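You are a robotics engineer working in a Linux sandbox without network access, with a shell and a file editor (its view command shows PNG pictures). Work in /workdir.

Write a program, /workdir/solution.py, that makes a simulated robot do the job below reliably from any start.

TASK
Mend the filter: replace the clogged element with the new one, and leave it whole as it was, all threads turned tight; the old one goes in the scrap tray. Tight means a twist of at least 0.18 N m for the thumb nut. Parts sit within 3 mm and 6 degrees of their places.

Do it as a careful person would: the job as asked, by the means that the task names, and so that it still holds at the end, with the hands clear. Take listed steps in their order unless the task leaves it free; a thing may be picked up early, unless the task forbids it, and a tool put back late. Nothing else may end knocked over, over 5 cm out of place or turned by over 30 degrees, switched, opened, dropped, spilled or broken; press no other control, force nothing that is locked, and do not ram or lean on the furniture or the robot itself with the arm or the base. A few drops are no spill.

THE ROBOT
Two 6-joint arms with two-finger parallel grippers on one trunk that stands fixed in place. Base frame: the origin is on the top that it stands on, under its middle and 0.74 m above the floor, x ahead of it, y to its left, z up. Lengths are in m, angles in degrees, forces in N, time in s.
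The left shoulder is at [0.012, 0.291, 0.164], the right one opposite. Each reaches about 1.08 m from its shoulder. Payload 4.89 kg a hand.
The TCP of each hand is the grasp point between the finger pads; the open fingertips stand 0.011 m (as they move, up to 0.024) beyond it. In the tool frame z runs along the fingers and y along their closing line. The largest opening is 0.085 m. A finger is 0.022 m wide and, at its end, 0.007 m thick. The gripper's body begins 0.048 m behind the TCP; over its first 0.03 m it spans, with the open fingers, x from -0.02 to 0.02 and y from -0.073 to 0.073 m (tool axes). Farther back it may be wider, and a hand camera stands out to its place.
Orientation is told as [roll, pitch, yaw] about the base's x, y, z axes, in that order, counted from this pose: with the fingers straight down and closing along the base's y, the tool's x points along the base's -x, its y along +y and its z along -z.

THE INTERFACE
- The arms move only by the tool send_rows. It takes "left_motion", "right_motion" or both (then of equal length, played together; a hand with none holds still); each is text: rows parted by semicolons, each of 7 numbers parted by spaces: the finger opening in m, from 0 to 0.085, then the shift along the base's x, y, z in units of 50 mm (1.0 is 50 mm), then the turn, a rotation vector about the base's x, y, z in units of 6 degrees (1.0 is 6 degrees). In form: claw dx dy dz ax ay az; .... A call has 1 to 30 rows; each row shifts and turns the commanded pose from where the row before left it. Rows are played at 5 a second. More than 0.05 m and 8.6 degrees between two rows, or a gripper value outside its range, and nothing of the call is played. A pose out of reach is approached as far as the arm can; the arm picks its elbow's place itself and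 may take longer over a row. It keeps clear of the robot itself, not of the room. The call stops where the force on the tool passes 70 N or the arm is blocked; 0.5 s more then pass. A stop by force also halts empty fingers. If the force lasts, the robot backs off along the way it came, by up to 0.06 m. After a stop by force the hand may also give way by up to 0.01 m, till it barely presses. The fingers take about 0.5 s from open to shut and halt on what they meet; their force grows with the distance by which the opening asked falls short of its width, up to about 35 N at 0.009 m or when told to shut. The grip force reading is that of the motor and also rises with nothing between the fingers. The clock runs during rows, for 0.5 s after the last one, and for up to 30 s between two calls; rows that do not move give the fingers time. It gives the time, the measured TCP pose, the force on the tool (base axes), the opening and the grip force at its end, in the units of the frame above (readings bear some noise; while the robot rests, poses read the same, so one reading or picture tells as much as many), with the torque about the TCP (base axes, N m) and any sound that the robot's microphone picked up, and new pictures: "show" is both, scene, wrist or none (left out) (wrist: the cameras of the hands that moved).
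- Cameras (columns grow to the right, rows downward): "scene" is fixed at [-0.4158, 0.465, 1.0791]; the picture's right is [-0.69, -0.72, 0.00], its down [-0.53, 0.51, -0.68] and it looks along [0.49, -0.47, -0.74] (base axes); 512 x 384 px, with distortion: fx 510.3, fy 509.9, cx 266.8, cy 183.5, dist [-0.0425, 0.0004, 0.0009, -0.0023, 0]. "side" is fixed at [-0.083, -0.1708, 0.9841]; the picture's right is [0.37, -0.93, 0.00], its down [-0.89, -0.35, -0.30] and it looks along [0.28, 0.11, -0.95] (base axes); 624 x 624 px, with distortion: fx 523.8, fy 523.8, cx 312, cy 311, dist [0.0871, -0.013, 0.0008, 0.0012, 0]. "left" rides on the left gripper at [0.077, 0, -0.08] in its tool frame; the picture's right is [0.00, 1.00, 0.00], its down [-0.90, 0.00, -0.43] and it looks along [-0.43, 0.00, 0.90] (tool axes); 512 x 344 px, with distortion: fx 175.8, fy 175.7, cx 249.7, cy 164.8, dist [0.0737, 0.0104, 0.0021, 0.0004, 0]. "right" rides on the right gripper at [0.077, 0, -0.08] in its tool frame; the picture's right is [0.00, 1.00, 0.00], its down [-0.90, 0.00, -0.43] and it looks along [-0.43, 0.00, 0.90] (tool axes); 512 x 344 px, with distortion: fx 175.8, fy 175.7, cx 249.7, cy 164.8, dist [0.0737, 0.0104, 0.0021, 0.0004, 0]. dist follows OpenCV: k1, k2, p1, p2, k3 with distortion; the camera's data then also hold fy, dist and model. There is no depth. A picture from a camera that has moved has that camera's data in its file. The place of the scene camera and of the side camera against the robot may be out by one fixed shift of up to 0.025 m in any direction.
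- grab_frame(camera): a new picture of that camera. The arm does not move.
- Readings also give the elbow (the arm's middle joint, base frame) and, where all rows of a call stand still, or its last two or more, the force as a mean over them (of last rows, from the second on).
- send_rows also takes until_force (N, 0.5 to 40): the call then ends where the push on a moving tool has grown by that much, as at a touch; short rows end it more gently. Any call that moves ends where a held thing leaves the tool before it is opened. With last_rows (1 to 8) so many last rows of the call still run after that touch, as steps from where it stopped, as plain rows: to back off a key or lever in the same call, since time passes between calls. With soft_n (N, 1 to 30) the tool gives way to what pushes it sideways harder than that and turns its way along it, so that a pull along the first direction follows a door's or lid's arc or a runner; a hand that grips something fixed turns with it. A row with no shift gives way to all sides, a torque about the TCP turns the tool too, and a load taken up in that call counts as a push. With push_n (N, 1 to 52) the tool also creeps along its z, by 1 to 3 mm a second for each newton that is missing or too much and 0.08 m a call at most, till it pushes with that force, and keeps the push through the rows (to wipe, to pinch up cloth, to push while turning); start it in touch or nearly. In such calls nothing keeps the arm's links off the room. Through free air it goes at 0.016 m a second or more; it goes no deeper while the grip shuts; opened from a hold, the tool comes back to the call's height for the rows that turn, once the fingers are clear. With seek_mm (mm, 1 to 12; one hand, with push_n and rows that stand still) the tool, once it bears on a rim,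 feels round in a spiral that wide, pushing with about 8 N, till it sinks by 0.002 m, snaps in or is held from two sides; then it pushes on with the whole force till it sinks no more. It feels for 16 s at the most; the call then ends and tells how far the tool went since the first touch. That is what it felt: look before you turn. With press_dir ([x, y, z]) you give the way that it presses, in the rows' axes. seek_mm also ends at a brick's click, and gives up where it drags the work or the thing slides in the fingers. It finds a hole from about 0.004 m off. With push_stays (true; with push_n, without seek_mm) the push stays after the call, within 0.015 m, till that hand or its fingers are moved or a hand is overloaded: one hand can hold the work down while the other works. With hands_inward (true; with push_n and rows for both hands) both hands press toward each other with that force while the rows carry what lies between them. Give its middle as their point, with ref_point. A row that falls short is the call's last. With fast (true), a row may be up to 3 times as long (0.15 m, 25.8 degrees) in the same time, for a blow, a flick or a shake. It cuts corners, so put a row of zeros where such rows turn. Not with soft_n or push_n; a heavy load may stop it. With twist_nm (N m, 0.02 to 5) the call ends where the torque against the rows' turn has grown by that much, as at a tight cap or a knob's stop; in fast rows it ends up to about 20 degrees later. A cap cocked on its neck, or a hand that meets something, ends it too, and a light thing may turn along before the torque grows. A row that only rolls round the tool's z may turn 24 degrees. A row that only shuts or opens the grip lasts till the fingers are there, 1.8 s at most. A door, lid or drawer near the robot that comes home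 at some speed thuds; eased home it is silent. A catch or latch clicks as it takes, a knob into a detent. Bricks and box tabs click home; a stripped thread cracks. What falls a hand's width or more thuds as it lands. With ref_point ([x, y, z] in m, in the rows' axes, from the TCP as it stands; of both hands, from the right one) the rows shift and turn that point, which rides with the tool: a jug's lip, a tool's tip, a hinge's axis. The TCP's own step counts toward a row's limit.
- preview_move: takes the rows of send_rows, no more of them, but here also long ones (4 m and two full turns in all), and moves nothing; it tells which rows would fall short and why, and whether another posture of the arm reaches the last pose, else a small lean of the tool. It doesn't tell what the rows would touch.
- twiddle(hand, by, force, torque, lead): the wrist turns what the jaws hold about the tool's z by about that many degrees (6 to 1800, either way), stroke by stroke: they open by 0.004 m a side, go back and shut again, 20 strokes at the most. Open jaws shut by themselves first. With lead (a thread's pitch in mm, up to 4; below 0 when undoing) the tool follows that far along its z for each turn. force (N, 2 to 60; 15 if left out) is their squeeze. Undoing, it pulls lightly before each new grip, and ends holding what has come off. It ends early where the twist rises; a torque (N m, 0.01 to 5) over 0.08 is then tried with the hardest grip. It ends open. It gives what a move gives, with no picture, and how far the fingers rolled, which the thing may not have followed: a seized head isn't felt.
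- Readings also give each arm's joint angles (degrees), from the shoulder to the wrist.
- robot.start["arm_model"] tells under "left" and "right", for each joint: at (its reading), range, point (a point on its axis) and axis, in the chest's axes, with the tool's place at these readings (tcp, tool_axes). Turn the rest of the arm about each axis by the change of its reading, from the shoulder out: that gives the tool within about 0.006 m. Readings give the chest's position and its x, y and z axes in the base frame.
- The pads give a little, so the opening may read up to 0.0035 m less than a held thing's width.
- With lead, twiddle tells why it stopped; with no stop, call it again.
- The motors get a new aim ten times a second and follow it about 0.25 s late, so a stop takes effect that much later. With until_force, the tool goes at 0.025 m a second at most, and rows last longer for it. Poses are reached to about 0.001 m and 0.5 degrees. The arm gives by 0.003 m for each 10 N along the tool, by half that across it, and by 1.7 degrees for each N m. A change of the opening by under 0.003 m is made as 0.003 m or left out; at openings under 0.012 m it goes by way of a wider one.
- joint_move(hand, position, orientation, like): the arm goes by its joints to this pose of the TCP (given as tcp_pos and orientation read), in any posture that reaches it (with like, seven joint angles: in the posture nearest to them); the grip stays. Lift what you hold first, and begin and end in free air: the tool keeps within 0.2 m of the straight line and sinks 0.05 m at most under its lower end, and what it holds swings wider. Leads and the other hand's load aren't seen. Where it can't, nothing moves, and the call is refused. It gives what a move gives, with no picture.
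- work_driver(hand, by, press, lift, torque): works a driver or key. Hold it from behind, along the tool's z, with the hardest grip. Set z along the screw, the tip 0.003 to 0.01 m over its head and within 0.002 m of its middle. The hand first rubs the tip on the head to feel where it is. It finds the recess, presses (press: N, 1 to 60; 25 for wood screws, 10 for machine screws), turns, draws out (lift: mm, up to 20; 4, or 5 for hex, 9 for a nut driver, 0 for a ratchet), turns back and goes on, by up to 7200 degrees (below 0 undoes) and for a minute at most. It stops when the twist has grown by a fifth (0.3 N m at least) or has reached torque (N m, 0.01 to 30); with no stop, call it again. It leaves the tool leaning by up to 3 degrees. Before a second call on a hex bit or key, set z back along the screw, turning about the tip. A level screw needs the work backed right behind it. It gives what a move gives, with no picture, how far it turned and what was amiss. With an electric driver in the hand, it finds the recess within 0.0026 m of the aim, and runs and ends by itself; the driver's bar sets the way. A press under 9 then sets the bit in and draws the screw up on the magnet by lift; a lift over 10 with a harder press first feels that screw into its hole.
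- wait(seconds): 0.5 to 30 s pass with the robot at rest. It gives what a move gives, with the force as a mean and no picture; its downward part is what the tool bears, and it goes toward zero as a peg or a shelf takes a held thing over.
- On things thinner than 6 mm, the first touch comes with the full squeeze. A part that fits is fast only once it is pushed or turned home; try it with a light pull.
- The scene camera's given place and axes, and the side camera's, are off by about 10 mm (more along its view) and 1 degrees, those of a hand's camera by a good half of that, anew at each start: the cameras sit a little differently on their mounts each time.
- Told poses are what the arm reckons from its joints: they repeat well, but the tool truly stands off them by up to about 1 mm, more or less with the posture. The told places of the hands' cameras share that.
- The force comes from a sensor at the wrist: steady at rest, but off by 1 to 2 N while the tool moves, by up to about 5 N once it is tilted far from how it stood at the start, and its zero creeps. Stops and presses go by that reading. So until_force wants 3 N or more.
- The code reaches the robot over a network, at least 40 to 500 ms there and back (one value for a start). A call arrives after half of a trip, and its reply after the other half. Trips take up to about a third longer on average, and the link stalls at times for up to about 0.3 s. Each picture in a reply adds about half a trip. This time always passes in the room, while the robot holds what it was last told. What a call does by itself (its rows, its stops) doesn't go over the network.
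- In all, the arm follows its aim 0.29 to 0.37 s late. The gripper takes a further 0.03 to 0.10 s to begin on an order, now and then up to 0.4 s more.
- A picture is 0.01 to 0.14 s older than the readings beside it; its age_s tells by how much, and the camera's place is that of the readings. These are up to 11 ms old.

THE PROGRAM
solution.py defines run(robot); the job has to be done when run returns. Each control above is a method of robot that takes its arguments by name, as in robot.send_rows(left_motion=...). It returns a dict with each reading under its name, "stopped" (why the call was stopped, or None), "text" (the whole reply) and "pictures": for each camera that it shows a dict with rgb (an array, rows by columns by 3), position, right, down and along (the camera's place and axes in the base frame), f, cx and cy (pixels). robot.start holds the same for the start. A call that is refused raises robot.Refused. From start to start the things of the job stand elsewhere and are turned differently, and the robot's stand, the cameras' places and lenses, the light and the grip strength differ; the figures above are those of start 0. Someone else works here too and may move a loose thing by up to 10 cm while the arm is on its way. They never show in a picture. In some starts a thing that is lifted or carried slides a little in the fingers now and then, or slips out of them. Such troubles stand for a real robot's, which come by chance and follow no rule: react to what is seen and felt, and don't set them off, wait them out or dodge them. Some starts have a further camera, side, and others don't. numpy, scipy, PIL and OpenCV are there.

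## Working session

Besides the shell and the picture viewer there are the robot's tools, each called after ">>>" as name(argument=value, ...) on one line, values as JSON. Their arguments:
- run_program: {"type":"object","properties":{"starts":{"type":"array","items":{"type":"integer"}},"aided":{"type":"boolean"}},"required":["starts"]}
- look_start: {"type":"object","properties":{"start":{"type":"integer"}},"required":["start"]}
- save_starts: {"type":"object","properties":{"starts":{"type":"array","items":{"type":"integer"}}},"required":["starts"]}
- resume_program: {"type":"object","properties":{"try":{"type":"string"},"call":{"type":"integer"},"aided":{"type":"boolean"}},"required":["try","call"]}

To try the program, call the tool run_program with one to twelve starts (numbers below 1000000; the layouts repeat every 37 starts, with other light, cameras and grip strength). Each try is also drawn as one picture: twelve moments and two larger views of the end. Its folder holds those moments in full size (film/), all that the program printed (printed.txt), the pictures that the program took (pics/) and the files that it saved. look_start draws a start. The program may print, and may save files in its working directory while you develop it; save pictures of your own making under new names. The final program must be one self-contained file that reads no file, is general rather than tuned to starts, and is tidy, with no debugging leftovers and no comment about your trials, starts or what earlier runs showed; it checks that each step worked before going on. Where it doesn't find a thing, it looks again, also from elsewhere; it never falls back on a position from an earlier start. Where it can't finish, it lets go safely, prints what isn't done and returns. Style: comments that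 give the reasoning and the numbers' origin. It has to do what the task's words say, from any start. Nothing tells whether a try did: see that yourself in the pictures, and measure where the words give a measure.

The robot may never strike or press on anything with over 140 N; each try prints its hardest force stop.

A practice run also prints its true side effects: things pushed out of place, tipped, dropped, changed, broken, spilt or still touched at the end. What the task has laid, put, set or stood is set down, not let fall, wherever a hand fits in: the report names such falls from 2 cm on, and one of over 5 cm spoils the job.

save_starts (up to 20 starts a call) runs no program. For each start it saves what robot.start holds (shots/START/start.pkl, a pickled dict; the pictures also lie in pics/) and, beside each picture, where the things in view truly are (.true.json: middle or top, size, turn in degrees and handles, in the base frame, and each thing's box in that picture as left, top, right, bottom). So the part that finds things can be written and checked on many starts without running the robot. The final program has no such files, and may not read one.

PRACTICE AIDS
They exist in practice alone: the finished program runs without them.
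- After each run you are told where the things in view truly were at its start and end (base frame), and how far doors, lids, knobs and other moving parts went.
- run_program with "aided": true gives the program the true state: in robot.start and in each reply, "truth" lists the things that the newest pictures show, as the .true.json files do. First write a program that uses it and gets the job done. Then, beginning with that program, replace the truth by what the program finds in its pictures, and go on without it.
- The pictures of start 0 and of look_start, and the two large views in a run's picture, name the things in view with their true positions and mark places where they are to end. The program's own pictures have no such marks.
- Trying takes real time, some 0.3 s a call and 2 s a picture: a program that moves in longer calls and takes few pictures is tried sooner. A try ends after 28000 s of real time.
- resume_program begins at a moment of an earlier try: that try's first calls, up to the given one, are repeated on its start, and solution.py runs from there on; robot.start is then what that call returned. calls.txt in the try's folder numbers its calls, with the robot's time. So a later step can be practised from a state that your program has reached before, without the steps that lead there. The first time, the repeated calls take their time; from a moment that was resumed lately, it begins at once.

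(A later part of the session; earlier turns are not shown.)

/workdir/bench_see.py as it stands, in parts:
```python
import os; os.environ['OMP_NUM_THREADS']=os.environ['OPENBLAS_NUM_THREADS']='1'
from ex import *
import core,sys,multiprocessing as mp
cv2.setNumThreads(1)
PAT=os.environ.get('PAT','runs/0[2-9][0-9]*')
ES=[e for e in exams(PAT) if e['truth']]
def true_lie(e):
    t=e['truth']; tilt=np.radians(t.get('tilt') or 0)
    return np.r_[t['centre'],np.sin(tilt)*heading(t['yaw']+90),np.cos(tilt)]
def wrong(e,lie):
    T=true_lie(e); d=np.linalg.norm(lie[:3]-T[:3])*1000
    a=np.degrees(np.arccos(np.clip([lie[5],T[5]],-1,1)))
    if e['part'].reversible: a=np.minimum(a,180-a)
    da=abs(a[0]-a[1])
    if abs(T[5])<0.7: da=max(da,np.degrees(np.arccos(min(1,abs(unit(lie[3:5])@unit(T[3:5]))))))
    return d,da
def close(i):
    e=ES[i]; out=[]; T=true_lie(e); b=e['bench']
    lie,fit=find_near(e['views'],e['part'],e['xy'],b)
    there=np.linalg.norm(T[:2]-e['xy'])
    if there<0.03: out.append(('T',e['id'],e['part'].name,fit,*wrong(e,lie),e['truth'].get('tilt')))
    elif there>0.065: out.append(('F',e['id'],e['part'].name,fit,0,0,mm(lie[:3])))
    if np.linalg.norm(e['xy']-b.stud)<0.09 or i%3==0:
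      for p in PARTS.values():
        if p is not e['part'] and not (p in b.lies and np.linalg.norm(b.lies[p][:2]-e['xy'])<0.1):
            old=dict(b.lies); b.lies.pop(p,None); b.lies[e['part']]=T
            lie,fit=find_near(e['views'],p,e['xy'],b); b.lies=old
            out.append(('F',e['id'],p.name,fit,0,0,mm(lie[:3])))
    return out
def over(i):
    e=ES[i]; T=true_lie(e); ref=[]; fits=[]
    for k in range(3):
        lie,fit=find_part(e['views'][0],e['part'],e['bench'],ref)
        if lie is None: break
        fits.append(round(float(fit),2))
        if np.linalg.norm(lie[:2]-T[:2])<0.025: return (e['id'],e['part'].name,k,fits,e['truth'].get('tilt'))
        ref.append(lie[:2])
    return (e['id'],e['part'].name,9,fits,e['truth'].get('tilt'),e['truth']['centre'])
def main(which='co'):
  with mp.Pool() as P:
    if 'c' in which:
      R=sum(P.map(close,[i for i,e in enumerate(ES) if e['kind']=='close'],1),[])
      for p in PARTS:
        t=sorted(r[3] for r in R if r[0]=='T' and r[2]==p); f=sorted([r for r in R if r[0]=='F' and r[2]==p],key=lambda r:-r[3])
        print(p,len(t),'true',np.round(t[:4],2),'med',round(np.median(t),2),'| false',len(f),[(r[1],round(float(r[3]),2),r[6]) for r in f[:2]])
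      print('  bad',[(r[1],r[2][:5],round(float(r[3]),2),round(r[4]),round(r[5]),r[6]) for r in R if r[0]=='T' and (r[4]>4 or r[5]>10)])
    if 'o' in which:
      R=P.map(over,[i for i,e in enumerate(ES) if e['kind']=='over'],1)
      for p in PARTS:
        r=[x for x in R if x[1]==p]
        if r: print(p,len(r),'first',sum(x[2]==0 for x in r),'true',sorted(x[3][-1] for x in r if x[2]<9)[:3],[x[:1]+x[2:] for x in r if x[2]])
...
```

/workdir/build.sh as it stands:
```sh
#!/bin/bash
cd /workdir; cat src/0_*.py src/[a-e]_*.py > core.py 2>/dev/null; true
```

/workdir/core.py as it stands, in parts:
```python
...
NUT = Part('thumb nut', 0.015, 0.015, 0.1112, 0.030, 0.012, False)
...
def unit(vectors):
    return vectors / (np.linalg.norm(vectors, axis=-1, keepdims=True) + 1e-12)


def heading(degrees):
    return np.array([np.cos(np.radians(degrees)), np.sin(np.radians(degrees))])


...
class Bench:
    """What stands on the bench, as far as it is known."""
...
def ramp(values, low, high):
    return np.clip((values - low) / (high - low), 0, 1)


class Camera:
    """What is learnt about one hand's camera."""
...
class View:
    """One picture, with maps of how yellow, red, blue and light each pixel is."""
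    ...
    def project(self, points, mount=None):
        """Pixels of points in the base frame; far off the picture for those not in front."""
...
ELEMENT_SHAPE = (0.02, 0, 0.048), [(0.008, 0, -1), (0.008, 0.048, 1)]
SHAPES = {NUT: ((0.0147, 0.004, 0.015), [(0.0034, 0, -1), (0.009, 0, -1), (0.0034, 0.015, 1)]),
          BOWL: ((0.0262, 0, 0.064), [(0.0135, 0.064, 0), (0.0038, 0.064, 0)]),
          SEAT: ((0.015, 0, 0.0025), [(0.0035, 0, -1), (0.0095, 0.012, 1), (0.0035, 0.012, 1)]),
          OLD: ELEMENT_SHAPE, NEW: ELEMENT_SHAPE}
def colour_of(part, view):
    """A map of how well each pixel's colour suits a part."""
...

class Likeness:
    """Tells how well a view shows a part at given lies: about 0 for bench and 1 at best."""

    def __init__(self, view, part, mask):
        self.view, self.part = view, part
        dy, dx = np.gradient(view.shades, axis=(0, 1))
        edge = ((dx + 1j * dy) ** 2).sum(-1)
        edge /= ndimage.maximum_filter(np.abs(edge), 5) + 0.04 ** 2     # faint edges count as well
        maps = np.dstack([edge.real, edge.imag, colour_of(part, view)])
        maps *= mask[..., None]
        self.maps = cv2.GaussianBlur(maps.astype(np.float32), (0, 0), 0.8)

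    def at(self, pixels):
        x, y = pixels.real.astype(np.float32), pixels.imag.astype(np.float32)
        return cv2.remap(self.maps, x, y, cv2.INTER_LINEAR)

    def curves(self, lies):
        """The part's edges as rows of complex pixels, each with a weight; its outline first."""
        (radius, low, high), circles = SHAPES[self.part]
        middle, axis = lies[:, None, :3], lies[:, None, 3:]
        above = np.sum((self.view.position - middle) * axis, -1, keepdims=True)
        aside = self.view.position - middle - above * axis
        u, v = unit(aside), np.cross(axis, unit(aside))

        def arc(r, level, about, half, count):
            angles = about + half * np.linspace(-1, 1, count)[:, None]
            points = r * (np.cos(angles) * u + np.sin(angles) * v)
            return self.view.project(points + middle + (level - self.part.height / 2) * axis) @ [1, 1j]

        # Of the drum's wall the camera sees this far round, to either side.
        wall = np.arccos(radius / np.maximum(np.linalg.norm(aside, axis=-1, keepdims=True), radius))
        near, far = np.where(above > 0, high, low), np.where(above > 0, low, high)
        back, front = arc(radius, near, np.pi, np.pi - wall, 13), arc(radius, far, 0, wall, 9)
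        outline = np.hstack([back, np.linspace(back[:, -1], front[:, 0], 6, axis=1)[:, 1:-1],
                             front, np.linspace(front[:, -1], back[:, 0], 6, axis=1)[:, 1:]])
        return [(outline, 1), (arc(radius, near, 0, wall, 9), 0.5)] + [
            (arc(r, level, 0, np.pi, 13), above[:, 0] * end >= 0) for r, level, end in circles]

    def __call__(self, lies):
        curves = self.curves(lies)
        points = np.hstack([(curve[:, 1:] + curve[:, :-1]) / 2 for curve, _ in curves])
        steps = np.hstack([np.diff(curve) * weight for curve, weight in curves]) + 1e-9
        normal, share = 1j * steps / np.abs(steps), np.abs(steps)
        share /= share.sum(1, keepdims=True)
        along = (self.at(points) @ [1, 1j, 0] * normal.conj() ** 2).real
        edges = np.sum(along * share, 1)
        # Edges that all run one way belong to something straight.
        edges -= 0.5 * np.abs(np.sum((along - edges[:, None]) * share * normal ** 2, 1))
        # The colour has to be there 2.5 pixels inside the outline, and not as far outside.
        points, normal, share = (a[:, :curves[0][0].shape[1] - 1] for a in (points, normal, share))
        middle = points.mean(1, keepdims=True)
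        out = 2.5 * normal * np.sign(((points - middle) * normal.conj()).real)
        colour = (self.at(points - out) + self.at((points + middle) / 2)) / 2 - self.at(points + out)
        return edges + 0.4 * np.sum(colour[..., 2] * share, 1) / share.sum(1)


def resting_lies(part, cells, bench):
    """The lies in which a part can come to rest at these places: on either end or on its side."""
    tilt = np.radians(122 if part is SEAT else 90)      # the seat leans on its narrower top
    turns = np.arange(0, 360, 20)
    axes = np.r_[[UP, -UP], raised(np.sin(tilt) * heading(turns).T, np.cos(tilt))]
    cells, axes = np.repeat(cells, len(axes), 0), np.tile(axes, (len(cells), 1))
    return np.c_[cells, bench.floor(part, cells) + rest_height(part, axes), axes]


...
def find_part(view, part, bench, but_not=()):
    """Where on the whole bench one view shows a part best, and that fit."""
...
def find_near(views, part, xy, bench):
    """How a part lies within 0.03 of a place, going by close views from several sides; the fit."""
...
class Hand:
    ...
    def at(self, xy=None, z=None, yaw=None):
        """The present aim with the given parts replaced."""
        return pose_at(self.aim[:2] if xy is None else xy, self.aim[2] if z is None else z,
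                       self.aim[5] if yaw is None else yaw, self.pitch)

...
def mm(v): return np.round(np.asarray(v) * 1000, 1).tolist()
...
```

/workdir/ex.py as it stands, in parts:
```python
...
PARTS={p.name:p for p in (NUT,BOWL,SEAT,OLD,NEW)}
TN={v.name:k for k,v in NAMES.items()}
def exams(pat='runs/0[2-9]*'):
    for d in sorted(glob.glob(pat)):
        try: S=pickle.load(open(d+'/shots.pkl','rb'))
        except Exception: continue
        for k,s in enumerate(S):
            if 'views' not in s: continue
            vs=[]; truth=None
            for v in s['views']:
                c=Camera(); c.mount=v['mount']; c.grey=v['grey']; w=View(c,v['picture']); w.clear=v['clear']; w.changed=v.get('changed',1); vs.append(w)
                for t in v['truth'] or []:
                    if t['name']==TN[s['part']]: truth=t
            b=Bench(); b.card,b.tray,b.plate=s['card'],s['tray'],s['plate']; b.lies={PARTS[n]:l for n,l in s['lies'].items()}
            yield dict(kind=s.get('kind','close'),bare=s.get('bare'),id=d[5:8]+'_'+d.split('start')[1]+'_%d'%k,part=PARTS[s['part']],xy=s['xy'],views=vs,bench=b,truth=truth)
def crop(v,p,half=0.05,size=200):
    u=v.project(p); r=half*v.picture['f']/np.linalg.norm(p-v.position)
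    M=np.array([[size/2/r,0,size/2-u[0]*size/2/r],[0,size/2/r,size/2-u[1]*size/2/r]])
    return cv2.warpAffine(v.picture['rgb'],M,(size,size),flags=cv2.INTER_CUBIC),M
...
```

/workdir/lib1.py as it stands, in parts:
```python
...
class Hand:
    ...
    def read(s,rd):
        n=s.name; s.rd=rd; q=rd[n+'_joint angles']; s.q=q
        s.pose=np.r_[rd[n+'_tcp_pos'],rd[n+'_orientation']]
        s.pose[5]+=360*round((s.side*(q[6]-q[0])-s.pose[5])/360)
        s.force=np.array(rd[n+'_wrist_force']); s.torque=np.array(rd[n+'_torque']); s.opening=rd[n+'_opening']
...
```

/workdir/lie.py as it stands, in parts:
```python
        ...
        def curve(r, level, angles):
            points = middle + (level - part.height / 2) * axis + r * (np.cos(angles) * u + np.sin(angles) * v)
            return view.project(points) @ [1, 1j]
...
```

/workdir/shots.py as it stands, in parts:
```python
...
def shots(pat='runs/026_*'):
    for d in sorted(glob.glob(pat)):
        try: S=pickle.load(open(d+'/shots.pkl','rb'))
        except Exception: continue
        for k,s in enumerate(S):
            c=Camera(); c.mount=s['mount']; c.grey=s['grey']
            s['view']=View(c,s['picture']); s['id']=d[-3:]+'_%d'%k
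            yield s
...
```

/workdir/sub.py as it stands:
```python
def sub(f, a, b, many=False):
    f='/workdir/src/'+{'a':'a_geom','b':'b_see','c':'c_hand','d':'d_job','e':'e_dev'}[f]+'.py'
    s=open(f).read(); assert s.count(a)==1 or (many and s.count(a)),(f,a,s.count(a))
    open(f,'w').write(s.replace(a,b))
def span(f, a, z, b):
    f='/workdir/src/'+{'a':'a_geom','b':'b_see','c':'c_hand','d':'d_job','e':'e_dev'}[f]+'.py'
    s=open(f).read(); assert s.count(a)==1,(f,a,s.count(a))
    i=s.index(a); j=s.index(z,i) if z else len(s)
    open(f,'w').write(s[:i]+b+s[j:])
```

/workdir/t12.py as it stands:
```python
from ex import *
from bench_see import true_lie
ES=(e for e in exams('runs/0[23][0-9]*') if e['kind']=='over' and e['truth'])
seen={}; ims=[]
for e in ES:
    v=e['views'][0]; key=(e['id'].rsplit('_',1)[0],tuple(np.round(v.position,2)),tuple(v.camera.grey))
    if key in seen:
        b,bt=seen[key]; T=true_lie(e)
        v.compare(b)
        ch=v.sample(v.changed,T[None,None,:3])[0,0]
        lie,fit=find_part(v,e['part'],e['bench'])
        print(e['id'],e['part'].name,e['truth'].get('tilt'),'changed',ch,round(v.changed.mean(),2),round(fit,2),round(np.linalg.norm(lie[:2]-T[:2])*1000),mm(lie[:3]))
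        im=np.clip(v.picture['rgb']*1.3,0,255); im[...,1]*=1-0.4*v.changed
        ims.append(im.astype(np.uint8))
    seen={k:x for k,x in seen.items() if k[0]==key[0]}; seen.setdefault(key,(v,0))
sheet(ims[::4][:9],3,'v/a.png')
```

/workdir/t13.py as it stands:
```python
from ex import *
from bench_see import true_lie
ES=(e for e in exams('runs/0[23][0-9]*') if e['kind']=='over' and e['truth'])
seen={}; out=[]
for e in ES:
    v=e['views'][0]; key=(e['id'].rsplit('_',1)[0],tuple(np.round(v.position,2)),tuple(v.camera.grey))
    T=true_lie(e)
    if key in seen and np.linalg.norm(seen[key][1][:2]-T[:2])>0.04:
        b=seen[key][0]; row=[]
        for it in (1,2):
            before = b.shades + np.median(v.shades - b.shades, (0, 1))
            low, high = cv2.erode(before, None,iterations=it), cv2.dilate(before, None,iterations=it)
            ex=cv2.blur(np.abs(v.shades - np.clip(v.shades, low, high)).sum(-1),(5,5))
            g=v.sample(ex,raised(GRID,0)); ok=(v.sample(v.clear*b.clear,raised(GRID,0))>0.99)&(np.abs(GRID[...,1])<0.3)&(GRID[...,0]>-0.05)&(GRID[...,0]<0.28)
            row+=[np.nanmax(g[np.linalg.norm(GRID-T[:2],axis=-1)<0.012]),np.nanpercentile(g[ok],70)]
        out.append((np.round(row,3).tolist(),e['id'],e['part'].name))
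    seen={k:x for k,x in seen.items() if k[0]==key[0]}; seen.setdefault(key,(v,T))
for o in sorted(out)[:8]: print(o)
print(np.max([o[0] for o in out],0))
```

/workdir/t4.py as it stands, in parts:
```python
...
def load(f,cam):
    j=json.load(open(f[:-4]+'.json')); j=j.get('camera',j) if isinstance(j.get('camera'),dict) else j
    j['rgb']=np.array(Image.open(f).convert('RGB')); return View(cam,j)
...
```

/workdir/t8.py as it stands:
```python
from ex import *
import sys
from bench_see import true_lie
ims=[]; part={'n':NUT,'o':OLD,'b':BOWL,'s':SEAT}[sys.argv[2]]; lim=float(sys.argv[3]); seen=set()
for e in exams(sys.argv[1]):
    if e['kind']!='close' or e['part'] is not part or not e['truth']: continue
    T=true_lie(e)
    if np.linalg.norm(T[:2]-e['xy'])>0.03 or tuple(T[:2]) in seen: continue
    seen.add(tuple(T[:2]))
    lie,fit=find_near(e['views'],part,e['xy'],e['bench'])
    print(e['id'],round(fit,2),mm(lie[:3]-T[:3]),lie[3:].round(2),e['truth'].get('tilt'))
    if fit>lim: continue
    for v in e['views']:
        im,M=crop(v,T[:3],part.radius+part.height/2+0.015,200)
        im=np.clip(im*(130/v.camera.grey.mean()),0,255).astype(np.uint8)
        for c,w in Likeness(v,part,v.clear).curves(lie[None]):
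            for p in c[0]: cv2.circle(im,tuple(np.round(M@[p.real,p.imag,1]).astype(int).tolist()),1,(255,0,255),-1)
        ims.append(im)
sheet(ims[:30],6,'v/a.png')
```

View /workdir/v/a.png

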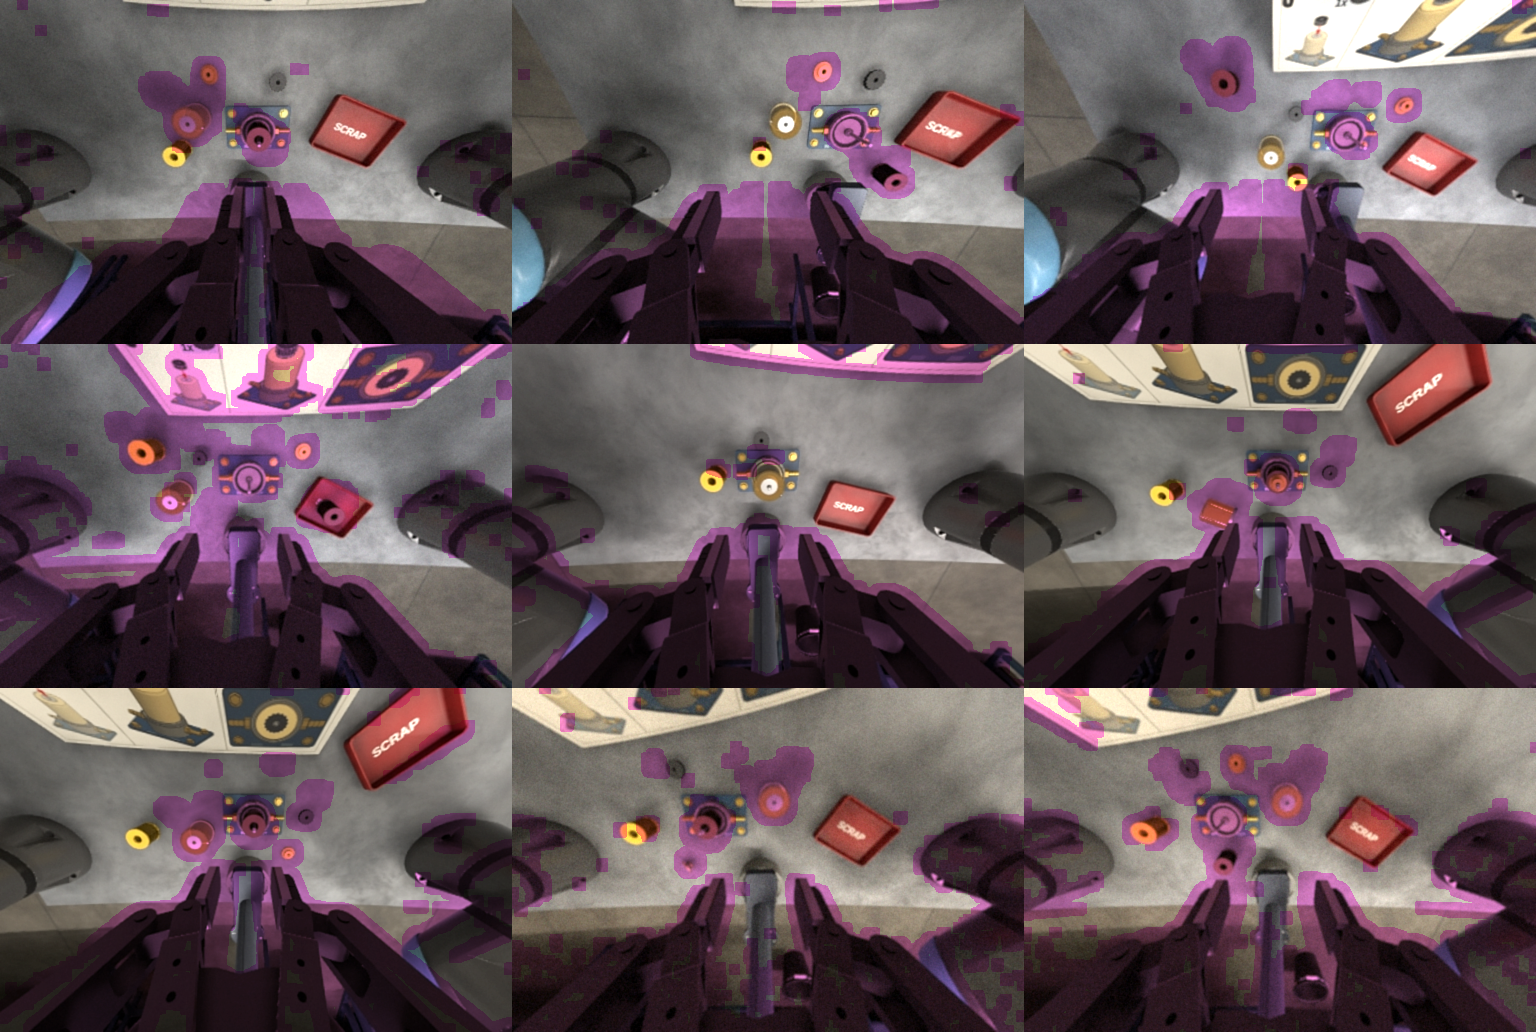

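```bash
cd /workdir; du -sm runs | cut -f1; ls -laS runs/*/shots.pkl | head -3; df -h /workdir /tmp | cat; cat > t14.py <<'E'
from ex import *
import resource
for e in exams('runs/031_start27'):
    if e['kind']=='close': find_near(e['views'],e['part'],e['xy'],e['bench'])
    else: find_part(e['views'][0],NUT,e['bench'])
    print(e['id'],e['kind'],resource.getrusage(0).ru_maxrss//1024,end='; ',flush=True)
E
python3 t14.py
```

```text
1942
-rw-r--r-- 1 agent agent 43125788 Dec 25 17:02 runs/031_start25/shots.pkl
-rw-r--r-- 1 agent agent 40660279 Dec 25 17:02 runs/031_start27/shots.pkl
-rw-r--r-- 1 agent agent 36780517 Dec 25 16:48 runs/030_start15/shots.pkl
Filesystem      Size  Used Avail Use% Mounted on
/dev/vda        252G  3.5G   78G   5% /
/dev/vda        252G  3.5G   78G   5% /
031_27_0 close 204; 031_27_1 over 212; 031_27_2 close 212; 031_27_3 close 212; 031_27_4 close 212; 031_27_5 close 215; 031_27_6 close 215; 031_27_7 over 215; 031_27_8 close 215; 031_27_9 over 215; 031_27_10 close 215; 031_27_11 over 215; 031_27_12 close 215; 031_27_13 over 215; 031_27_14 close 215; 031_27_15 over 215; 031_27_16 close 215; 031_27_17 over 215; 031_27_18 close 215; 031_27_19 over 215; 031_27_20 close 215; 031_27_21 over 215; 031_27_22 close 215; 031_27_23 over 215; 031_27_24 close 215; 
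```

```bash
cd /workdir; (ulimit -v 3000000; python3 -u t8.py 'runs/0[23][189]*' o 0.56 2>&1 | tail -32)
```

```text
Traceback (most recent call last):
  File "/workdir/t8.py", line 3, in <module>
    from bench_see import true_lie
  File "/workdir/bench_see.py", line 6, in <module>
    ES=[e for e in exams(PAT) if e['truth']]
                   ~~~~~^^^^^
  File "/workdir/ex.py", line 13, in exams
    c=Camera(); c.mount=v['mount']; c.grey=v['grey']; w=View(c,v['picture']); w.clear=v['clear']; w.changed=v.get('changed',1); vs.append(w)
                                                        ~~~~^^^^^^^^^^^^^^^^
  File "/workdir/core.py", line 419, in __init__
    self.shades = np.dstack([np.log(self.light + 0.1), 2 * self.yellow, 2 * self.red])
                  ~~~~~~~~~^^^^^^^^^^^^^^^^^^^^^^^^^^^^^^^^^^^^^^^^^^^^^^^^^^^^^^^^^^^
numpy._core._exceptions._ArrayMemoryError: Unable to allocate 2.02 MiB for an array with shape (344, 512, 3) and data type float32
```

```bash
cd /workdir; python3 - <<'E'
s=open('ex.py').read()
a=s.index('def exams('); b=s.index('def crop(')
s=s[:a]+'''class Exam(dict):
    def __missing__(self,k):
        assert k=='views'
        vs=[]
        for v in self['raw']:
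            c=Camera(); c.mount=v['mount']; c.grey=v['grey']; w=View(c,v['picture']); w.clear=v['clear']; w.changed=v.get('changed',1); vs.append(w)
        return vs
def true_lie(e):
    t=e['truth']; tilt=np.radians(t.get('tilt') or 0)
    return np.r_[t['centre'],np.sin(tilt)*heading(t['yaw']+90),np.cos(tilt)]
def exams(pat='runs/0[2-9]*'):
    for d in sorted(glob.glob(pat)):
        if int(d[5:8])<28: continue
        try: S=pickle.load(open(d+'/shots.pkl','rb'))
        except Exception: continue
        seen=set()
        for k,s in enumerate(S):
            m=s['views'][0]['mount']
            if not m.any() or np.abs(m[:3]).max()>0.025: continue
            truth=None
            for v in s['views']:
                for t in v['truth'] or []:
                    if t['name']==TN[s['part']]: truth=t
            key=(s.get('kind','close'),s['part'],truth and tuple(truth['centre']),tuple(np.round(s['xy']/0.03)) if s.get('kind','close')=='close' else tuple(np.round(s['views'][0]['picture']['position'],1)))
            if key in seen: continue
            seen.add(key)
            b=Bench(); b.card,b.tray,b.plate=s['card'],s['tray'],s['plate']; b.lies={PARTS[n]:l for n,l in s['lies'].items()}
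            yield Exam(kind=s.get('kind','close'),bare=s.get('bare'),id=d[5:8]+'_'+d.split('start')[1]+'_%d'%k,part=PARTS[s['part']],xy=s['xy'],raw=s['views'],bench=b,truth=truth)
'''+s[b:]
open('ex.py','w').write(s)
s=open('bench_see.py').read()
a=s.index('def true_lie('); b=s.index('def wrong(')
s=s[:a]+s[b:]
s=s.replace("ES=[e for e in exams(PAT) if e['truth']]","ES=[e for e in exams(PAT) if e['truth'] or e['kind']=='close']")
a=s.index('def close('); b=s.index('def over(')
s=s[:a]+'''ONLY=[p for k,p in zip('nbsoN',PARTS.values()) if k in os.environ.get('ONLY','nbsoN')]
def close(i):
    e=ES[i]; out=[]; T=true_lie(e) if e['truth'] else None; b=e['bench']; views=e['views']
    there=np.linalg.norm(T[:2]-e['xy']) if e['truth'] else 1
    if e['part'] in ONLY and not 0.03<there<0.065:
        lie,fit=find_near(views,e['part'],e['xy'],b)
        if there<=0.03: out.append(('T',e['id'],e['part'].name,fit,*wrong(e,lie),e['truth'].get('tilt')))
        elif e['truth']: out.append(('F',e['id'],e['part'].name,fit,0,0,mm(lie[:3])))
    if e['truth'] and (np.linalg.norm(e['xy']-b.stud)<0.075 or i%8==0):
      for p in ONLY:
        if p is not e['part'] and not (p in b.lies and np.linalg.norm(b.lies[p][:2]-e['xy'])<0.1):
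            old=dict(b.lies); b.lies.pop(p,None); b.lies[e['part']]=T
            lie,fit=find_near(views,p,e['xy'],b); b.lies=old
            out.append(('F',e['id'],p.name,fit,0,0,mm(lie[:3])))
    return out
'''+s[b:]
s=s.replace("      for p in PARTS:\n        t=sorted","      for p in [p.name for p in ONLY]:\n        t=sorted").replace("if e['kind']=='over']","if e['kind']=='over' and e['part'] in ONLY and np.ndim(e['raw'][0].get('changed',1))]")
open('bench_see.py','w').write(s)
E
sed -i '/^from bench_see/d' t8.py t12.py t13.py; python3 -u t8.py 'runs/0*' o 0.56
```

```text
028_8_2 0.64 [0.4, 0.4, -1.5] [ 0.01 -0.02  1.  ] 180
029_11_7 0.61 [0.2, -1.5, -1.7] [-0.5  -0.87  0.02] 90
029_12_1 0.44 [1.2, -1.1, 4.8] [ 0.42 -0.82  0.39] 90
029_2_6 0.55 [-0.2, 0.6, -0.7] [-0.82 -0.56  0.04] 90
029_2_9 0.79 [-0.4, 1.1, -0.0] [ 0.03 -0.    1.  ] 0
029_5_1 0.58 [-0.2, -0.1, -0.7] [-0.9   0.42  0.12] 97
029_8_10 0.48 [1.5, 0.4, -1.7] [ 0.87 -0.49  0.06] 90
029_8_12 0.74 [0.1, 0.4, -2.3] [-0.98  0.17  0.  ] 90
031_23_6 0.73 [-0.2, 0.3, -1.0] [0.02 0.02 1.  ] 180
031_27_8 0.27 [0.8, -1.0, -0.2] [ 0.66 -0.75  0.08] 90
031_28_2 0.59 [0.7, -1.7, -2.6] [0.06 1.   0.01] 90
```

View /workdir/v/a.png

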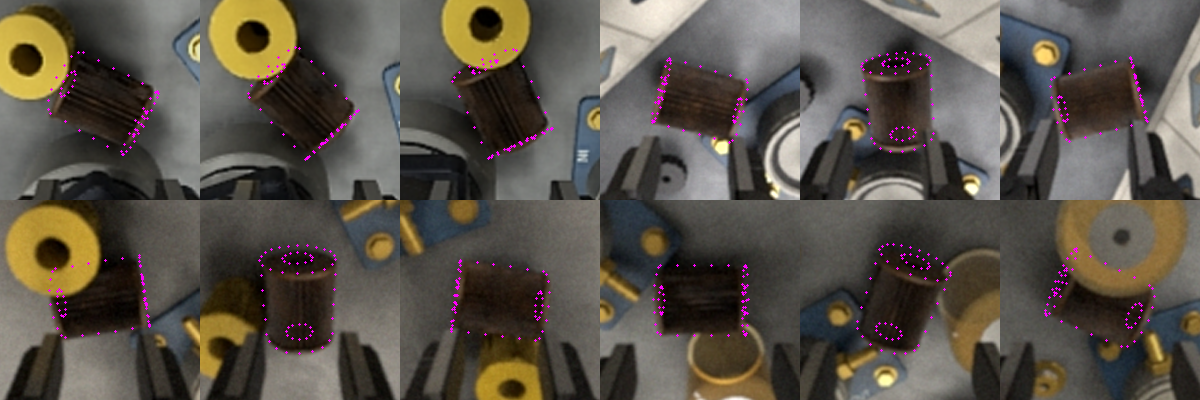

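```bash
cd /workdir; python3 - <<'E'
from sub import *
sub('b','''        maps = np.dstack([edge.real, edge.imag, colour_of(part, view)])
        maps *= mask[..., None]
''','''        maps = np.dstack([edge.real, edge.imag, colour_of(part, view), np.ones(mask.shape)])
        maps *= mask[..., None]
        maps[..., 3] = mask > 0
''')
sub('b','''        along = (self.at(points) @ [1, 1j, 0] * normal.conj() ** 2).real
        edges = np.sum(along * share, 1)
''','''        found = self.at(points)
        along = ((found[..., 0] + 1j * found[..., 1]) * normal.conj() ** 2).real
        edges, shown = np.sum(along * share, 1), np.sum(found[..., 3] * share, 1)
''')
sub('b','''        return edges + 0.4 * np.sum(colour[..., 2] * share, 1) / share.sum(1)''','''        fit = edges + 0.4 * np.sum(colour[..., 2] * share, 1) / share.sum(1)
        return fit / np.maximum(shown, VIS)     # a part may be hidden by up to a third''')
sub('b','above[:, 0] * end >= 0) for r','(above[:, 0] * end >= 0) * max(1, HOLE / r)) for r')
sub('b','class Likeness:','''import os
VIS, HOLE = float(os.environ.get('VIS', 0.67)), float(os.environ.get('HOLE', 0))
class Likeness:''')
E
./build.sh; for c in "1 0" "0.67 0" "0.67 0.009"; do set -- $c; echo "VIS $1 HOLE $2"; VIS=$1 HOLE=$2 ONLY=no python3 bench_see.py c; done
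```

```text
VIS 1 HOLE 0
thumb nut 40 true [0.29 0.29 0.37 0.37] med 0.55 | false 26 [('031_27_12', 0.38, [142.5, 46.2, 19.1]), ('031_25_2', 0.37, [139.4, -197.4, 13.7])]
clogged element 11 true [0.27 0.44 0.48 0.55] med 0.59 | false 19 [('031_26_6', 0.6, [94.5, 40.4, 57.1]), ('028_8_3', 0.25, [169.4, 79.0, 59.1])]
  bad [('029_12_1', 'clogg', 0.44, 5, 23, 90), ('029_4_2', 'thumb', 0.29, 20, 71, 0), ('030_15_1', 'thumb', 0.29, 8, 8, 0), ('030_15_22', 'thumb', 0.37, 12, 3, 0)]
VIS 0.67 HOLE 0
thumb nut 40 true [0.29 0.31 0.37 0.38] med 0.55 | false 26 [('028_9_2', 0.4, [99.4, -179.8, 13.1]), ('031_27_12', 0.38, [142.5, 46.2, 19.1])]
clogged element 11 true [0.38 0.56 0.63 0.66] med 0.68 | false 19 [('031_26_6', 0.6, [94.5, 40.4, 57.1]), ('028_8_3', 0.34, [171.5, 82.9, 76.2])]
  bad [('030_15_1', 'thumb', 0.29, 8, 8, 0), ('030_15_22', 'thumb', 0.37, 12, 3, 0)]
VIS 0.67 HOLE 0.009
thumb nut 40 true [0.31 0.32 0.39 0.41] med 0.55 | false 26 [('028_9_2', 0.42, [99.5, -180.1, 13.2]), ('031_27_12', 0.4, [146.5, 45.5, 20.2])]
clogged element 11 true [0.38 0.56 0.63 0.65] med 0.68 | false 19 [('031_26_6', 0.59, [94.4, 40.3, 57.0]), ('028_8_3', 0.33, [171.0, 82.6, 71.8])]
  bad []
```

```bash
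cd /workdir; python3 - <<'E'
from sub import *
span('b','import os\nVIS','def resting_lies','''import os
VIS, HOLE, BLUR = [float(os.environ.get(k, d)) for k, d in (('VIS', 0.67), ('HOLE', 0.2), ('BLUR', 0))]
class Likeness:
    """Tells how well a view shows a part at given lies: about 0 for bench and 1 at best."""

    def __init__(self, view, part, mask):
        self.view, self.part = view, part
        shades = cv2.GaussianBlur(view.shades, (0, 0), BLUR) if BLUR and view.position[2] < 0.25 else view.shades
        dy, dx = np.gradient(shades, axis=(0, 1))
        edge = ((dx + 1j * dy) ** 2).sum(-1)
        edge /= ndimage.maximum_filter(np.abs(edge), 5) + (0.04 / (1 + BLUR)) ** 2     # faint edges count as well
        maps = np.dstack([edge.real * mask, edge.imag * mask, colour_of(part, view) * mask, mask > 0])
        self.maps = cv2.GaussianBlur(maps.astype(np.float32), (0, 0), 0.8)

    def at(self, pixels, maps=None):
        x, y = pixels.real.astype(np.float32), pixels.imag.astype(np.float32)
        return cv2.remap(self.maps if maps is None else maps, x, y, cv2.INTER_LINEAR)

    def curves(self, lies):
        """The part's edges as rows of complex pixels, each with a weight; its outline first."""
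        (radius, low, high), circles = SHAPES[self.part]
        middle, axis = lies[:, None, :3], lies[:, None, 3:]
        above = np.sum((self.view.position - middle) * axis, -1, keepdims=True)
        aside = self.view.position - middle - above * axis
        u, v = unit(aside), np.cross(axis, unit(aside))

        def arc(r, level, about, half, count):
            angles = about + half * np.linspace(-1, 1, count)[:, None]
            points = r * (np.cos(angles) * u + np.sin(angles) * v)
            return self.view.project(points + middle + (level - self.part.height / 2) * axis) @ [1, 1j]

        # Of the drum's wall the camera sees this far round, to either side.
        wall = np.arccos(radius / np.maximum(np.linalg.norm(aside, axis=-1, keepdims=True), radius))
        near, far = np.where(above > 0, high, low), np.where(above > 0, low, high)
        back, front = arc(radius, near, np.pi, np.pi - wall, 13), arc(radius, far, 0, wall, 9)
        outline = np.hstack([back, np.linspace(back[:, -1], front[:, 0], 6, axis=1)[:, 1:-1],
                             front, np.linspace(front[:, -1], back[:, 0], 6, axis=1)[:, 1:]])
        return [(outline, 1), (arc(radius, near, 0, wall, 9), 0.5)] + [
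            (arc(r, level, 0, np.pi, 13), above[:, 0] * end >= 0) for r, level, end in circles]

    def __call__(self, lies):
        curves = self.curves(lies)
        points = np.hstack([(curve[:, 1:] + curve[:, :-1]) / 2 for curve, _ in curves])
        steps = np.hstack([np.diff(curve) * weight for curve, weight in curves]) + 1e-9
        normal, share = 1j * steps / np.abs(steps), np.abs(steps)
        share /= share.sum(1, keepdims=True)
        found = self.at(points)
        along = ((found[..., 0] + 1j * found[..., 1]) * normal.conj() ** 2).real
        edges, shown = np.sum(along * share, 1), np.sum(found[..., 3] * share, 1)
        # Edges that all run one way belong to something straight.
        edges -= 0.5 * np.abs(np.sum((along - edges[:, None]) * share * normal ** 2, 1))
        # The colour has to be there 2.5 pixels inside the outline, and not as far outside.
        points, normal, share = (a[:, :curves[0][0].shape[1] - 1] for a in (points, normal, share))
        middle = points.mean(1, keepdims=True)
        out = 2.5 * normal * np.sign(((points - middle) * normal.conj()).real)
        colour = (self.at(points - out) + self.at((points + middle) / 2)) / 2 - self.at(points + out)
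        fit = edges + 0.4 * np.sum(colour[..., 2] * share, 1) / share.sum(1)
        if self.part is NUT:    # in some lights little shows of it but its black hole
            hole, shows = curves[-1]
            middle = hole[:, 1:].mean(1, keepdims=True)
            light = self.at(np.hstack([middle, 2 * hole - middle]), self.view.light) + 0.01
            fit += HOLE * shows[:, 0] * ramp(light[:, 1:].min(1) / light[:, 0], 1, 2) * self.at(middle)[:, 0, 3]
        return fit / np.maximum(shown, VIS)     # a part may be hidden by up to a third


''')
sub('b','''maps = np.dstack([edge.real * mask''','''maps = np.dstack([edge.real * mask''')
E
./build.sh; for c in "0.25 0" "0.25 1"; do set -- $c; echo "HOLE $1 BLUR $2"; HOLE=$1 BLUR=$2 ONLY=no python3 bench_see.py c; done
```

```text
HOLE 0.25 BLUR 0
thumb nut 40 true [0.53 0.59 0.61 0.62] med 0.77 | false 26 [('028_8_3', 0.41, [159.4, 85.8, 105.9]), ('028_9_2', 0.4, [99.4, -179.8, 13.1])]
clogged element 11 true [0.38 0.56 0.63 0.66] med 0.68 | false 19 [('031_26_6', 0.6, [94.5, 40.4, 57.1]), ('028_8_3', 0.34, [171.5, 82.9, 76.2])]
  bad [('029_2_19', 'thumb', 0.79, 2, 174, 180), ('029_4_2', 'thumb', 0.61, 3, 24, 0), ('030_16_2', 'thumb', 0.72, 3, 179, 180), ('030_19_1', 'thumb', 0.75, 3, 178, 180), ('030_19_4', 'thumb', 0.78, 3, 177, 180), ('030_20_2', 'thumb', 0.84, 2, 175, 180), ('030_20_14', 'thumb', 0.59, 2, 170, 180), ('030_21_1', 'thumb', 0.8, 4, 154, 180), ('031_26_2', 'thumb', 0.73, 3, 177, 180), ('031_26_3', 'thumb', 0.77, 4, 180, 180)]
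HOLE 0.25 BLUR 1
thumb nut 40 true [0.63 0.68 0.69 0.7 ] med 0.87 | false 26 [('028_9_2', 0.47, [99.6, -180.1, 13.1]), ('028_8_3', 0.47, [159.4, 85.7, 105.8])]
clogged element 11 true [0.47 0.67 0.73 0.73] med 0.77 | false 19 [('031_26_6', 0.68, [94.5, 40.3, 56.9]), ('028_8_3', 0.36, [171.6, 83.7, 71.3])]
  bad [('029_12_1', 'clogg', 0.67, 5, 23, 90), ('029_2_19', 'thumb', 0.89, 2, 174, 180), ('030_16_2', 'thumb', 0.83, 3, 180, 180), ('030_19_1', 'thumb', 0.85, 3, 177, 180), ('030_19_4', 'thumb', 0.89, 3, 177, 180), ('030_20_2', 'thumb', 0.93, 3, 176, 180), ('030_20_14', 'thumb', 0.68, 2, 171, 180), ('030_21_1', 'thumb', 0.91, 4, 156, 180), ('031_22_1', 'thumb', 0.89, 2, 11, 0), ('031_26_2', 'thumb', 0.82, 3, 177, 180), ('031_26_3', 'thumb', 0.84, 4, 179, 180)]
```

```bash
cd /workdir; python3 - <<'E'
from sub import *
span('b','import os\nVIS','    def at(self','''class Likeness:
    """Tells how well a view shows a part at given lies: about 0 for bench and 1 at best."""

    def __init__(self, view, part, mask):
        self.view, self.part = view, part
        blur = 0.14 / view.position[2]      # 0.8 mm on the bench, which smooths knurls and pleats
        dy, dx = np.gradient(cv2.GaussianBlur(view.shades, (0, 0), blur), axis=(0, 1))
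        edge = ((dx + 1j * dy) ** 2).sum(-1)
        # Faint edges count as well, down to the picture's grain.
        edge /= ndimage.maximum_filter(np.abs(edge), 5) + (0.04 / (1 + blur)) ** 2
        maps = np.dstack([edge.real, edge.imag, colour_of(part, view)]) * mask[..., None]
        self.maps = cv2.GaussianBlur(np.dstack([maps, mask > 0]).astype(np.float32), (0, 0), 0.8)
        self.light = np.where(mask > 0, view.light, 1) + 0.01

''')
span('b','        if self.part is NUT:    # in some','def resting_lies','''        if self.part is NUT:    # in some lights little shows of it but its black hole
            for hole, shows in curves[-2:]:
                middle = hole[:, 1:].mean(1, keepdims=True)
                light = self.at(np.hstack([middle, 2 * hole - middle]), self.light)
                fit += 0.25 * shows[:, 0] * ramp(light[:, 1:].min(1) - 2 * light[:, 0], -light[:, 0], 0)
        return fit / np.maximum(shown, 0.67)    # a third of it may be hidden


''')
sub('b','ramp(light[:, 1:].min(1) - 2 * light[:, 0], -light[:, 0], 0)','ramp(light[:, 1:].min(1) / light[:, 0], 1, 2)')
sub('b','self.light = np.where(mask > 0, view.light, 1) + 0.01','self.light = view.light * (mask > 0)')
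sub('b','light = self.at(np.hstack([middle, 2 * hole - middle]), self.light)','light = self.at(np.hstack([middle, 2 * hole - middle]), self.light) + 0.01')
sub('b','[(0.0034, 0, -1), (0.009, 0, -1), (0.0034, 0.015, 1)]','[(0.009, 0, -1), (0.0034, 0, -1), (0.0034, 0.015, 1)]')
E
./build.sh; python3 bench_see.py co 2>&1 | grep -v Warn
```

```text
thumb nut 40 true [0.59 0.62 0.67 0.71] med 0.88 | false 26 [('028_9_2', 0.47, [99.1, -180.0, 13.3]), ('028_8_5', 0.45, [189.9, -183.5, 13.5])]
bowl 16 true [0.39 0.54 0.58 0.65] med 0.72 | false 26 [('031_26_6', 0.38, [92.8, 38.1, 58.5]), ('028_2_0', 0.33, [145.9, -9.0, 63.9])]
spring seat 23 true [0.84 0.85 0.85 0.86] med 0.97 | false 18 [('028_5_0', 0.46, [195.9, 5.4, 16.2]), ('031_22_2', 0.45, [148.0, 135.4, 19.6])]
clogged element 11 true [0.45 0.61 0.7  0.71] med 0.75 | false 19 [('031_26_6', 0.64, [94.4, 40.3, 57.0]), ('028_8_3', 0.36, [170.7, 82.2, 73.1])]
new element 10 true [0.94 0.97 0.98 0.98] med 0.99 | false 39 [('031_22_2', 0.39, [143.1, 89.5, 54.2]), ('031_27_0', 0.36, [144.0, 91.2, 55.3])]
  bad [('029_12_1', 'clogg', 0.61, 5, 23, 90), ('029_4_2', 'thumb', 0.59, 2, 20, 0), ('029_8_6', 'sprin', 0.84, 1, 53, 124), ('030_15_14', 'bowl', 0.75, 0, 83, 52), ('030_15_18', 'sprin', 0.93, 5, 163, 13), ('030_16_11', 'sprin', 0.85, 1, 13, 124), ('030_20_6', 'bowl', 0.39, 14, 59, 29), ('031_22_1', 'thumb', 0.88, 2, 10, 0), ('031_23_2', 'sprin', 0.86, 1, 14, 124), ('031_26_8', 'sprin', 0.91, 0, 59, 122), ('031_26_9', 'sprin', 0.87, 1, 59, 122), ('031_27_3', 'sprin', 0.85, 1, 13, 124)]
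thumb nut 13 first 10 true [0.78, 0.84, 0.85] [('031_29_5', 9, [0.33, 0.27, 0.27], 90, [-1.488, 0.359, -0.725]), ('031_29_6', 9, [0.41, 0.41, 0.41], 90, [-1.488, 0.359, -0.725]), ('031_29_7', 9, [0.45, 0.4, 0.39], 90, [-1.488, 0.359, -0.725])]
spring seat 6 first 3 true [0.53, 0.89, 1.04] [('031_22_4', 9, [0.48, 0.34, 0.29], 119, [0.352, 0.31, 0.011]), ('031_22_6', 9, [0.49, 0.46, 0.41], 119, [0.352, 0.31, 0.011]), ('031_22_7', 9, [0.31, 0.29, 0.29], 119, [0.352, 0.31, 0.011])]
clogged element 5 first 5 true [0.58, 0.66, 0.69] []
new element 2 first 2 true [0.93, 1.07] []
```

```bash
cd /workdir; grep -A14 "^FAULT clogged element \[267" runs/031_start28/log.txt | cut -c1-330; grep -B8 -A3 "set right spring seat left \[88.6" runs/031_start23/log.txt | cut -c1-200 | tail -8;  tail -8 runs/031_start23/log.txt | cut -c1-200
```

```text
FAULT clogged element [267.7, -78.5, 58.7]
    l 367.4 [267.8, -78.5, 59.1] [0.1, 0.2, -7.0] err [0.2, 0.2, 0.1] F [0.0, 0.9, 1.5] Tz -0.04 op 0.0481 
    l 373.9 [51.6, 144.0, 57.7] [0.2, -1.4, -69.8] err [3.6, -4.0, 9.1] F [6.7, -4.3, 24.8] Tz 0.02 op 0.0481 
    l 375.1 [45.9, 152.0, 47.5] [0.3, 1.2, -70.5] err [-2.1, 4.0, -1.1] F [0.9, 5.0, 21.1] Tz -0.15 op 0.0481 
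    l 376.4 [44.7, 152.5, 54.8] [-0.4, 0.7, -70.4] err [-1.2, 0.5, -7.7] F [-0.3, 0.9, -0.1] Tz -0.01 op 0.0481 
    l 377.5 [45.9, 152.8, 61.9] [-0.1, -0.1, -70.4] err [0.0, 0.8, -0.6] F [0.1, 0.5, -0.6] Tz -0.01 op 0.0481 
  travel [28.7, 15.0] 2.0 2 [[45.9, 152.3, 62.3], [48.0, 148.0, 62.3], [48.0, 148.0, 48.6]]
    l 379.5 [48.2, 147.7, 48.3] [0.1, -0.6, -69.9] err [0.2, -0.3, -0.3] F [0.0, -0.1, 0.1] Tz 0.0 op 0.0481 
    l 381.0 [48.3, 147.3, 44.6] [0.1, -0.6, -69.9] err [0.3, -0.7, 19.0] F [-0.1, 0.3, 0.2] Tz -0.01 op 0.0481 {'until_force': 4} stopped in row 4 (left hand): the force on the tool changed by as much as was asked; the commanded pose now lies on the row's line, as far along as th
stand clogged element True 11.0
    l 382.1 [48.3, 147.3, 44.6] [0.1, -0.6, -69.9] err [0.0, 0.0, 0.0] F [0.3, 0.4, 0.3] Tz -0.01 op 0.0663 
    l 383.7 [48.2, 147.6, 95.0] [-0.1, -0.1, -69.9] err [-0.1, 0.3, 0.4] F [-0.1, 0.4, -0.7] Tz -0.02 op 0.0663 
    l 384.8 [48.0, 147.8, 114.6] [-0.1, -0.1, -69.9] err [-0.3, 0.4, -0.2] F [-0.6, 0.6, -0.6] Tz -0.03 op 0.0663 
  travel [51.0, 104.0] 28.0 2 [[48.2, 147.6, 114.7], [48.2, 147.6, 360.0], [190.0, 170.0, 360.0]]
    l 387.9 [190.6, 170.5, 359.9] [0.0, 0.3, -89.9] err [0.6, 0.5, -0.1] F [-0.2, 0.5, -0.4] Tz 0.0 op 0.0663 
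    r 937.1 [190.0, -169.7, 359.8] [0.4, 0.2, 90.3] err [0.0, 0.3, -0.2] F [0.5, 0.5, -0.4] Tz 0.0 op 0.0562 
    r 946.4 [60.7, -870.3, 500.2] [0.4, 0.0, -54.0] err [0.7, -0.3, 0.2] F [0.6, 0.3, -0.7] Tz 0.01 op 0.0562 
    l 955.0 [190.6, 169.8, 360.0] [0.2, -0.1, -89.8] err [0.6, -0.2, 0.0] F [-0.1, 0.2, -0.6] Tz 0.0 op 0.0589 
set right spring seat left [94.5, -93.6, 24.7] [   0.   35. -110.] 0.03 [-35. 110.] [192.0, 230.0, 32.5] [   0.  -35. -140.]
set right spring seat left [88.6, -89.5, 24.7] [  0. -35.  40.] 0.03 [50. 95.] [15.9, 199.5, 30.2] [   0.   50. -190.]
    l 962.8 [190.6, 169.8, 360.0] [0.1, -0.2, -89.8] err [0.4, -0.1, 0.0] F [0.3, 0.4, -0.8] Tz 0.0 op 0.0476 
  travel [104.0, 16.6] 2.0 3 [[190.2, 169.9, 360.0], [190.2, 169.9, 528.7], [160.0, 100.0, 528.7], [88.6, -89.5, 528.7], [88.6, -89.5, 74.7]]
    l 972.5 [89.0, -89.5, 75.6] [0.1, -35.1, 39.8] err [0.4, -0.0, 0.9] F [-0.1, -1.0, 1.9] Tz 0.04 op 0.048 
    l 982.0 [88.9, -89.4, 40.0] [-0.1, -35.1, 39.9] err [0.0, 0.2, 0.3] F [0.4, -0.7, 2.2] Tz 0.0 op 0.0183 
    l 990.3 [88.8, -89.5, 54.9] [-0.1, -35.1, 39.9] err [-0.1, -0.0, 0.1] F [0.3, -0.9, 0.7] Tz 0.02 op 0.0183 
    l 1004.4 [88.4, -89.2, 27.3] [-0.1, -35.1, 39.9] err [-0.4, 0.3, 17.3] F [0.5, -1.6, 2.6] Tz 0.09 op 0.0183 {'until_force': 4} stopped in row 10 (left hand): the force on the tool changed by as mu
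    l 1005.8 [88.5, -89.2, 27.2] [-0.1, -35.1, 39.9] err [0.1, 0.0, -0.1] F [0.6, -1.4, 2.0] Tz 0.1 op 0.0374 
    l 1007.9 [88.4, -89.1, 77.5] [-0.1, -35.1, 39.9] err [0.0, 0.1, 0.2] F [0.1, -1.1, 1.7] Tz 0.02 op 0.0374 
    l 1009.3 [88.5, -89.4, 97.2] [-0.1, -35.1, 39.9] err [0.1, -0.2, -0.2] F [0.3, -0.4, 1.4] Tz -0.02 op 0.0374 
  travel [21.8, 104.0] 2.0 3 [[88.4, -89.3, 97.3], [88.4, -89.3, 528.7], [160.0, 0.0, 528.7], [190.0, 170.0, 528.7], [190.0, 170.0, 360.0]]
    l 1019.2 [189.8, 170.0, 359.9] [-0.1, 0.2, -89.7] err [-0.2, 0.0, -0.1] F [0.0, 0.0, 0.2] Tz -0.01 op 0.0374 
```

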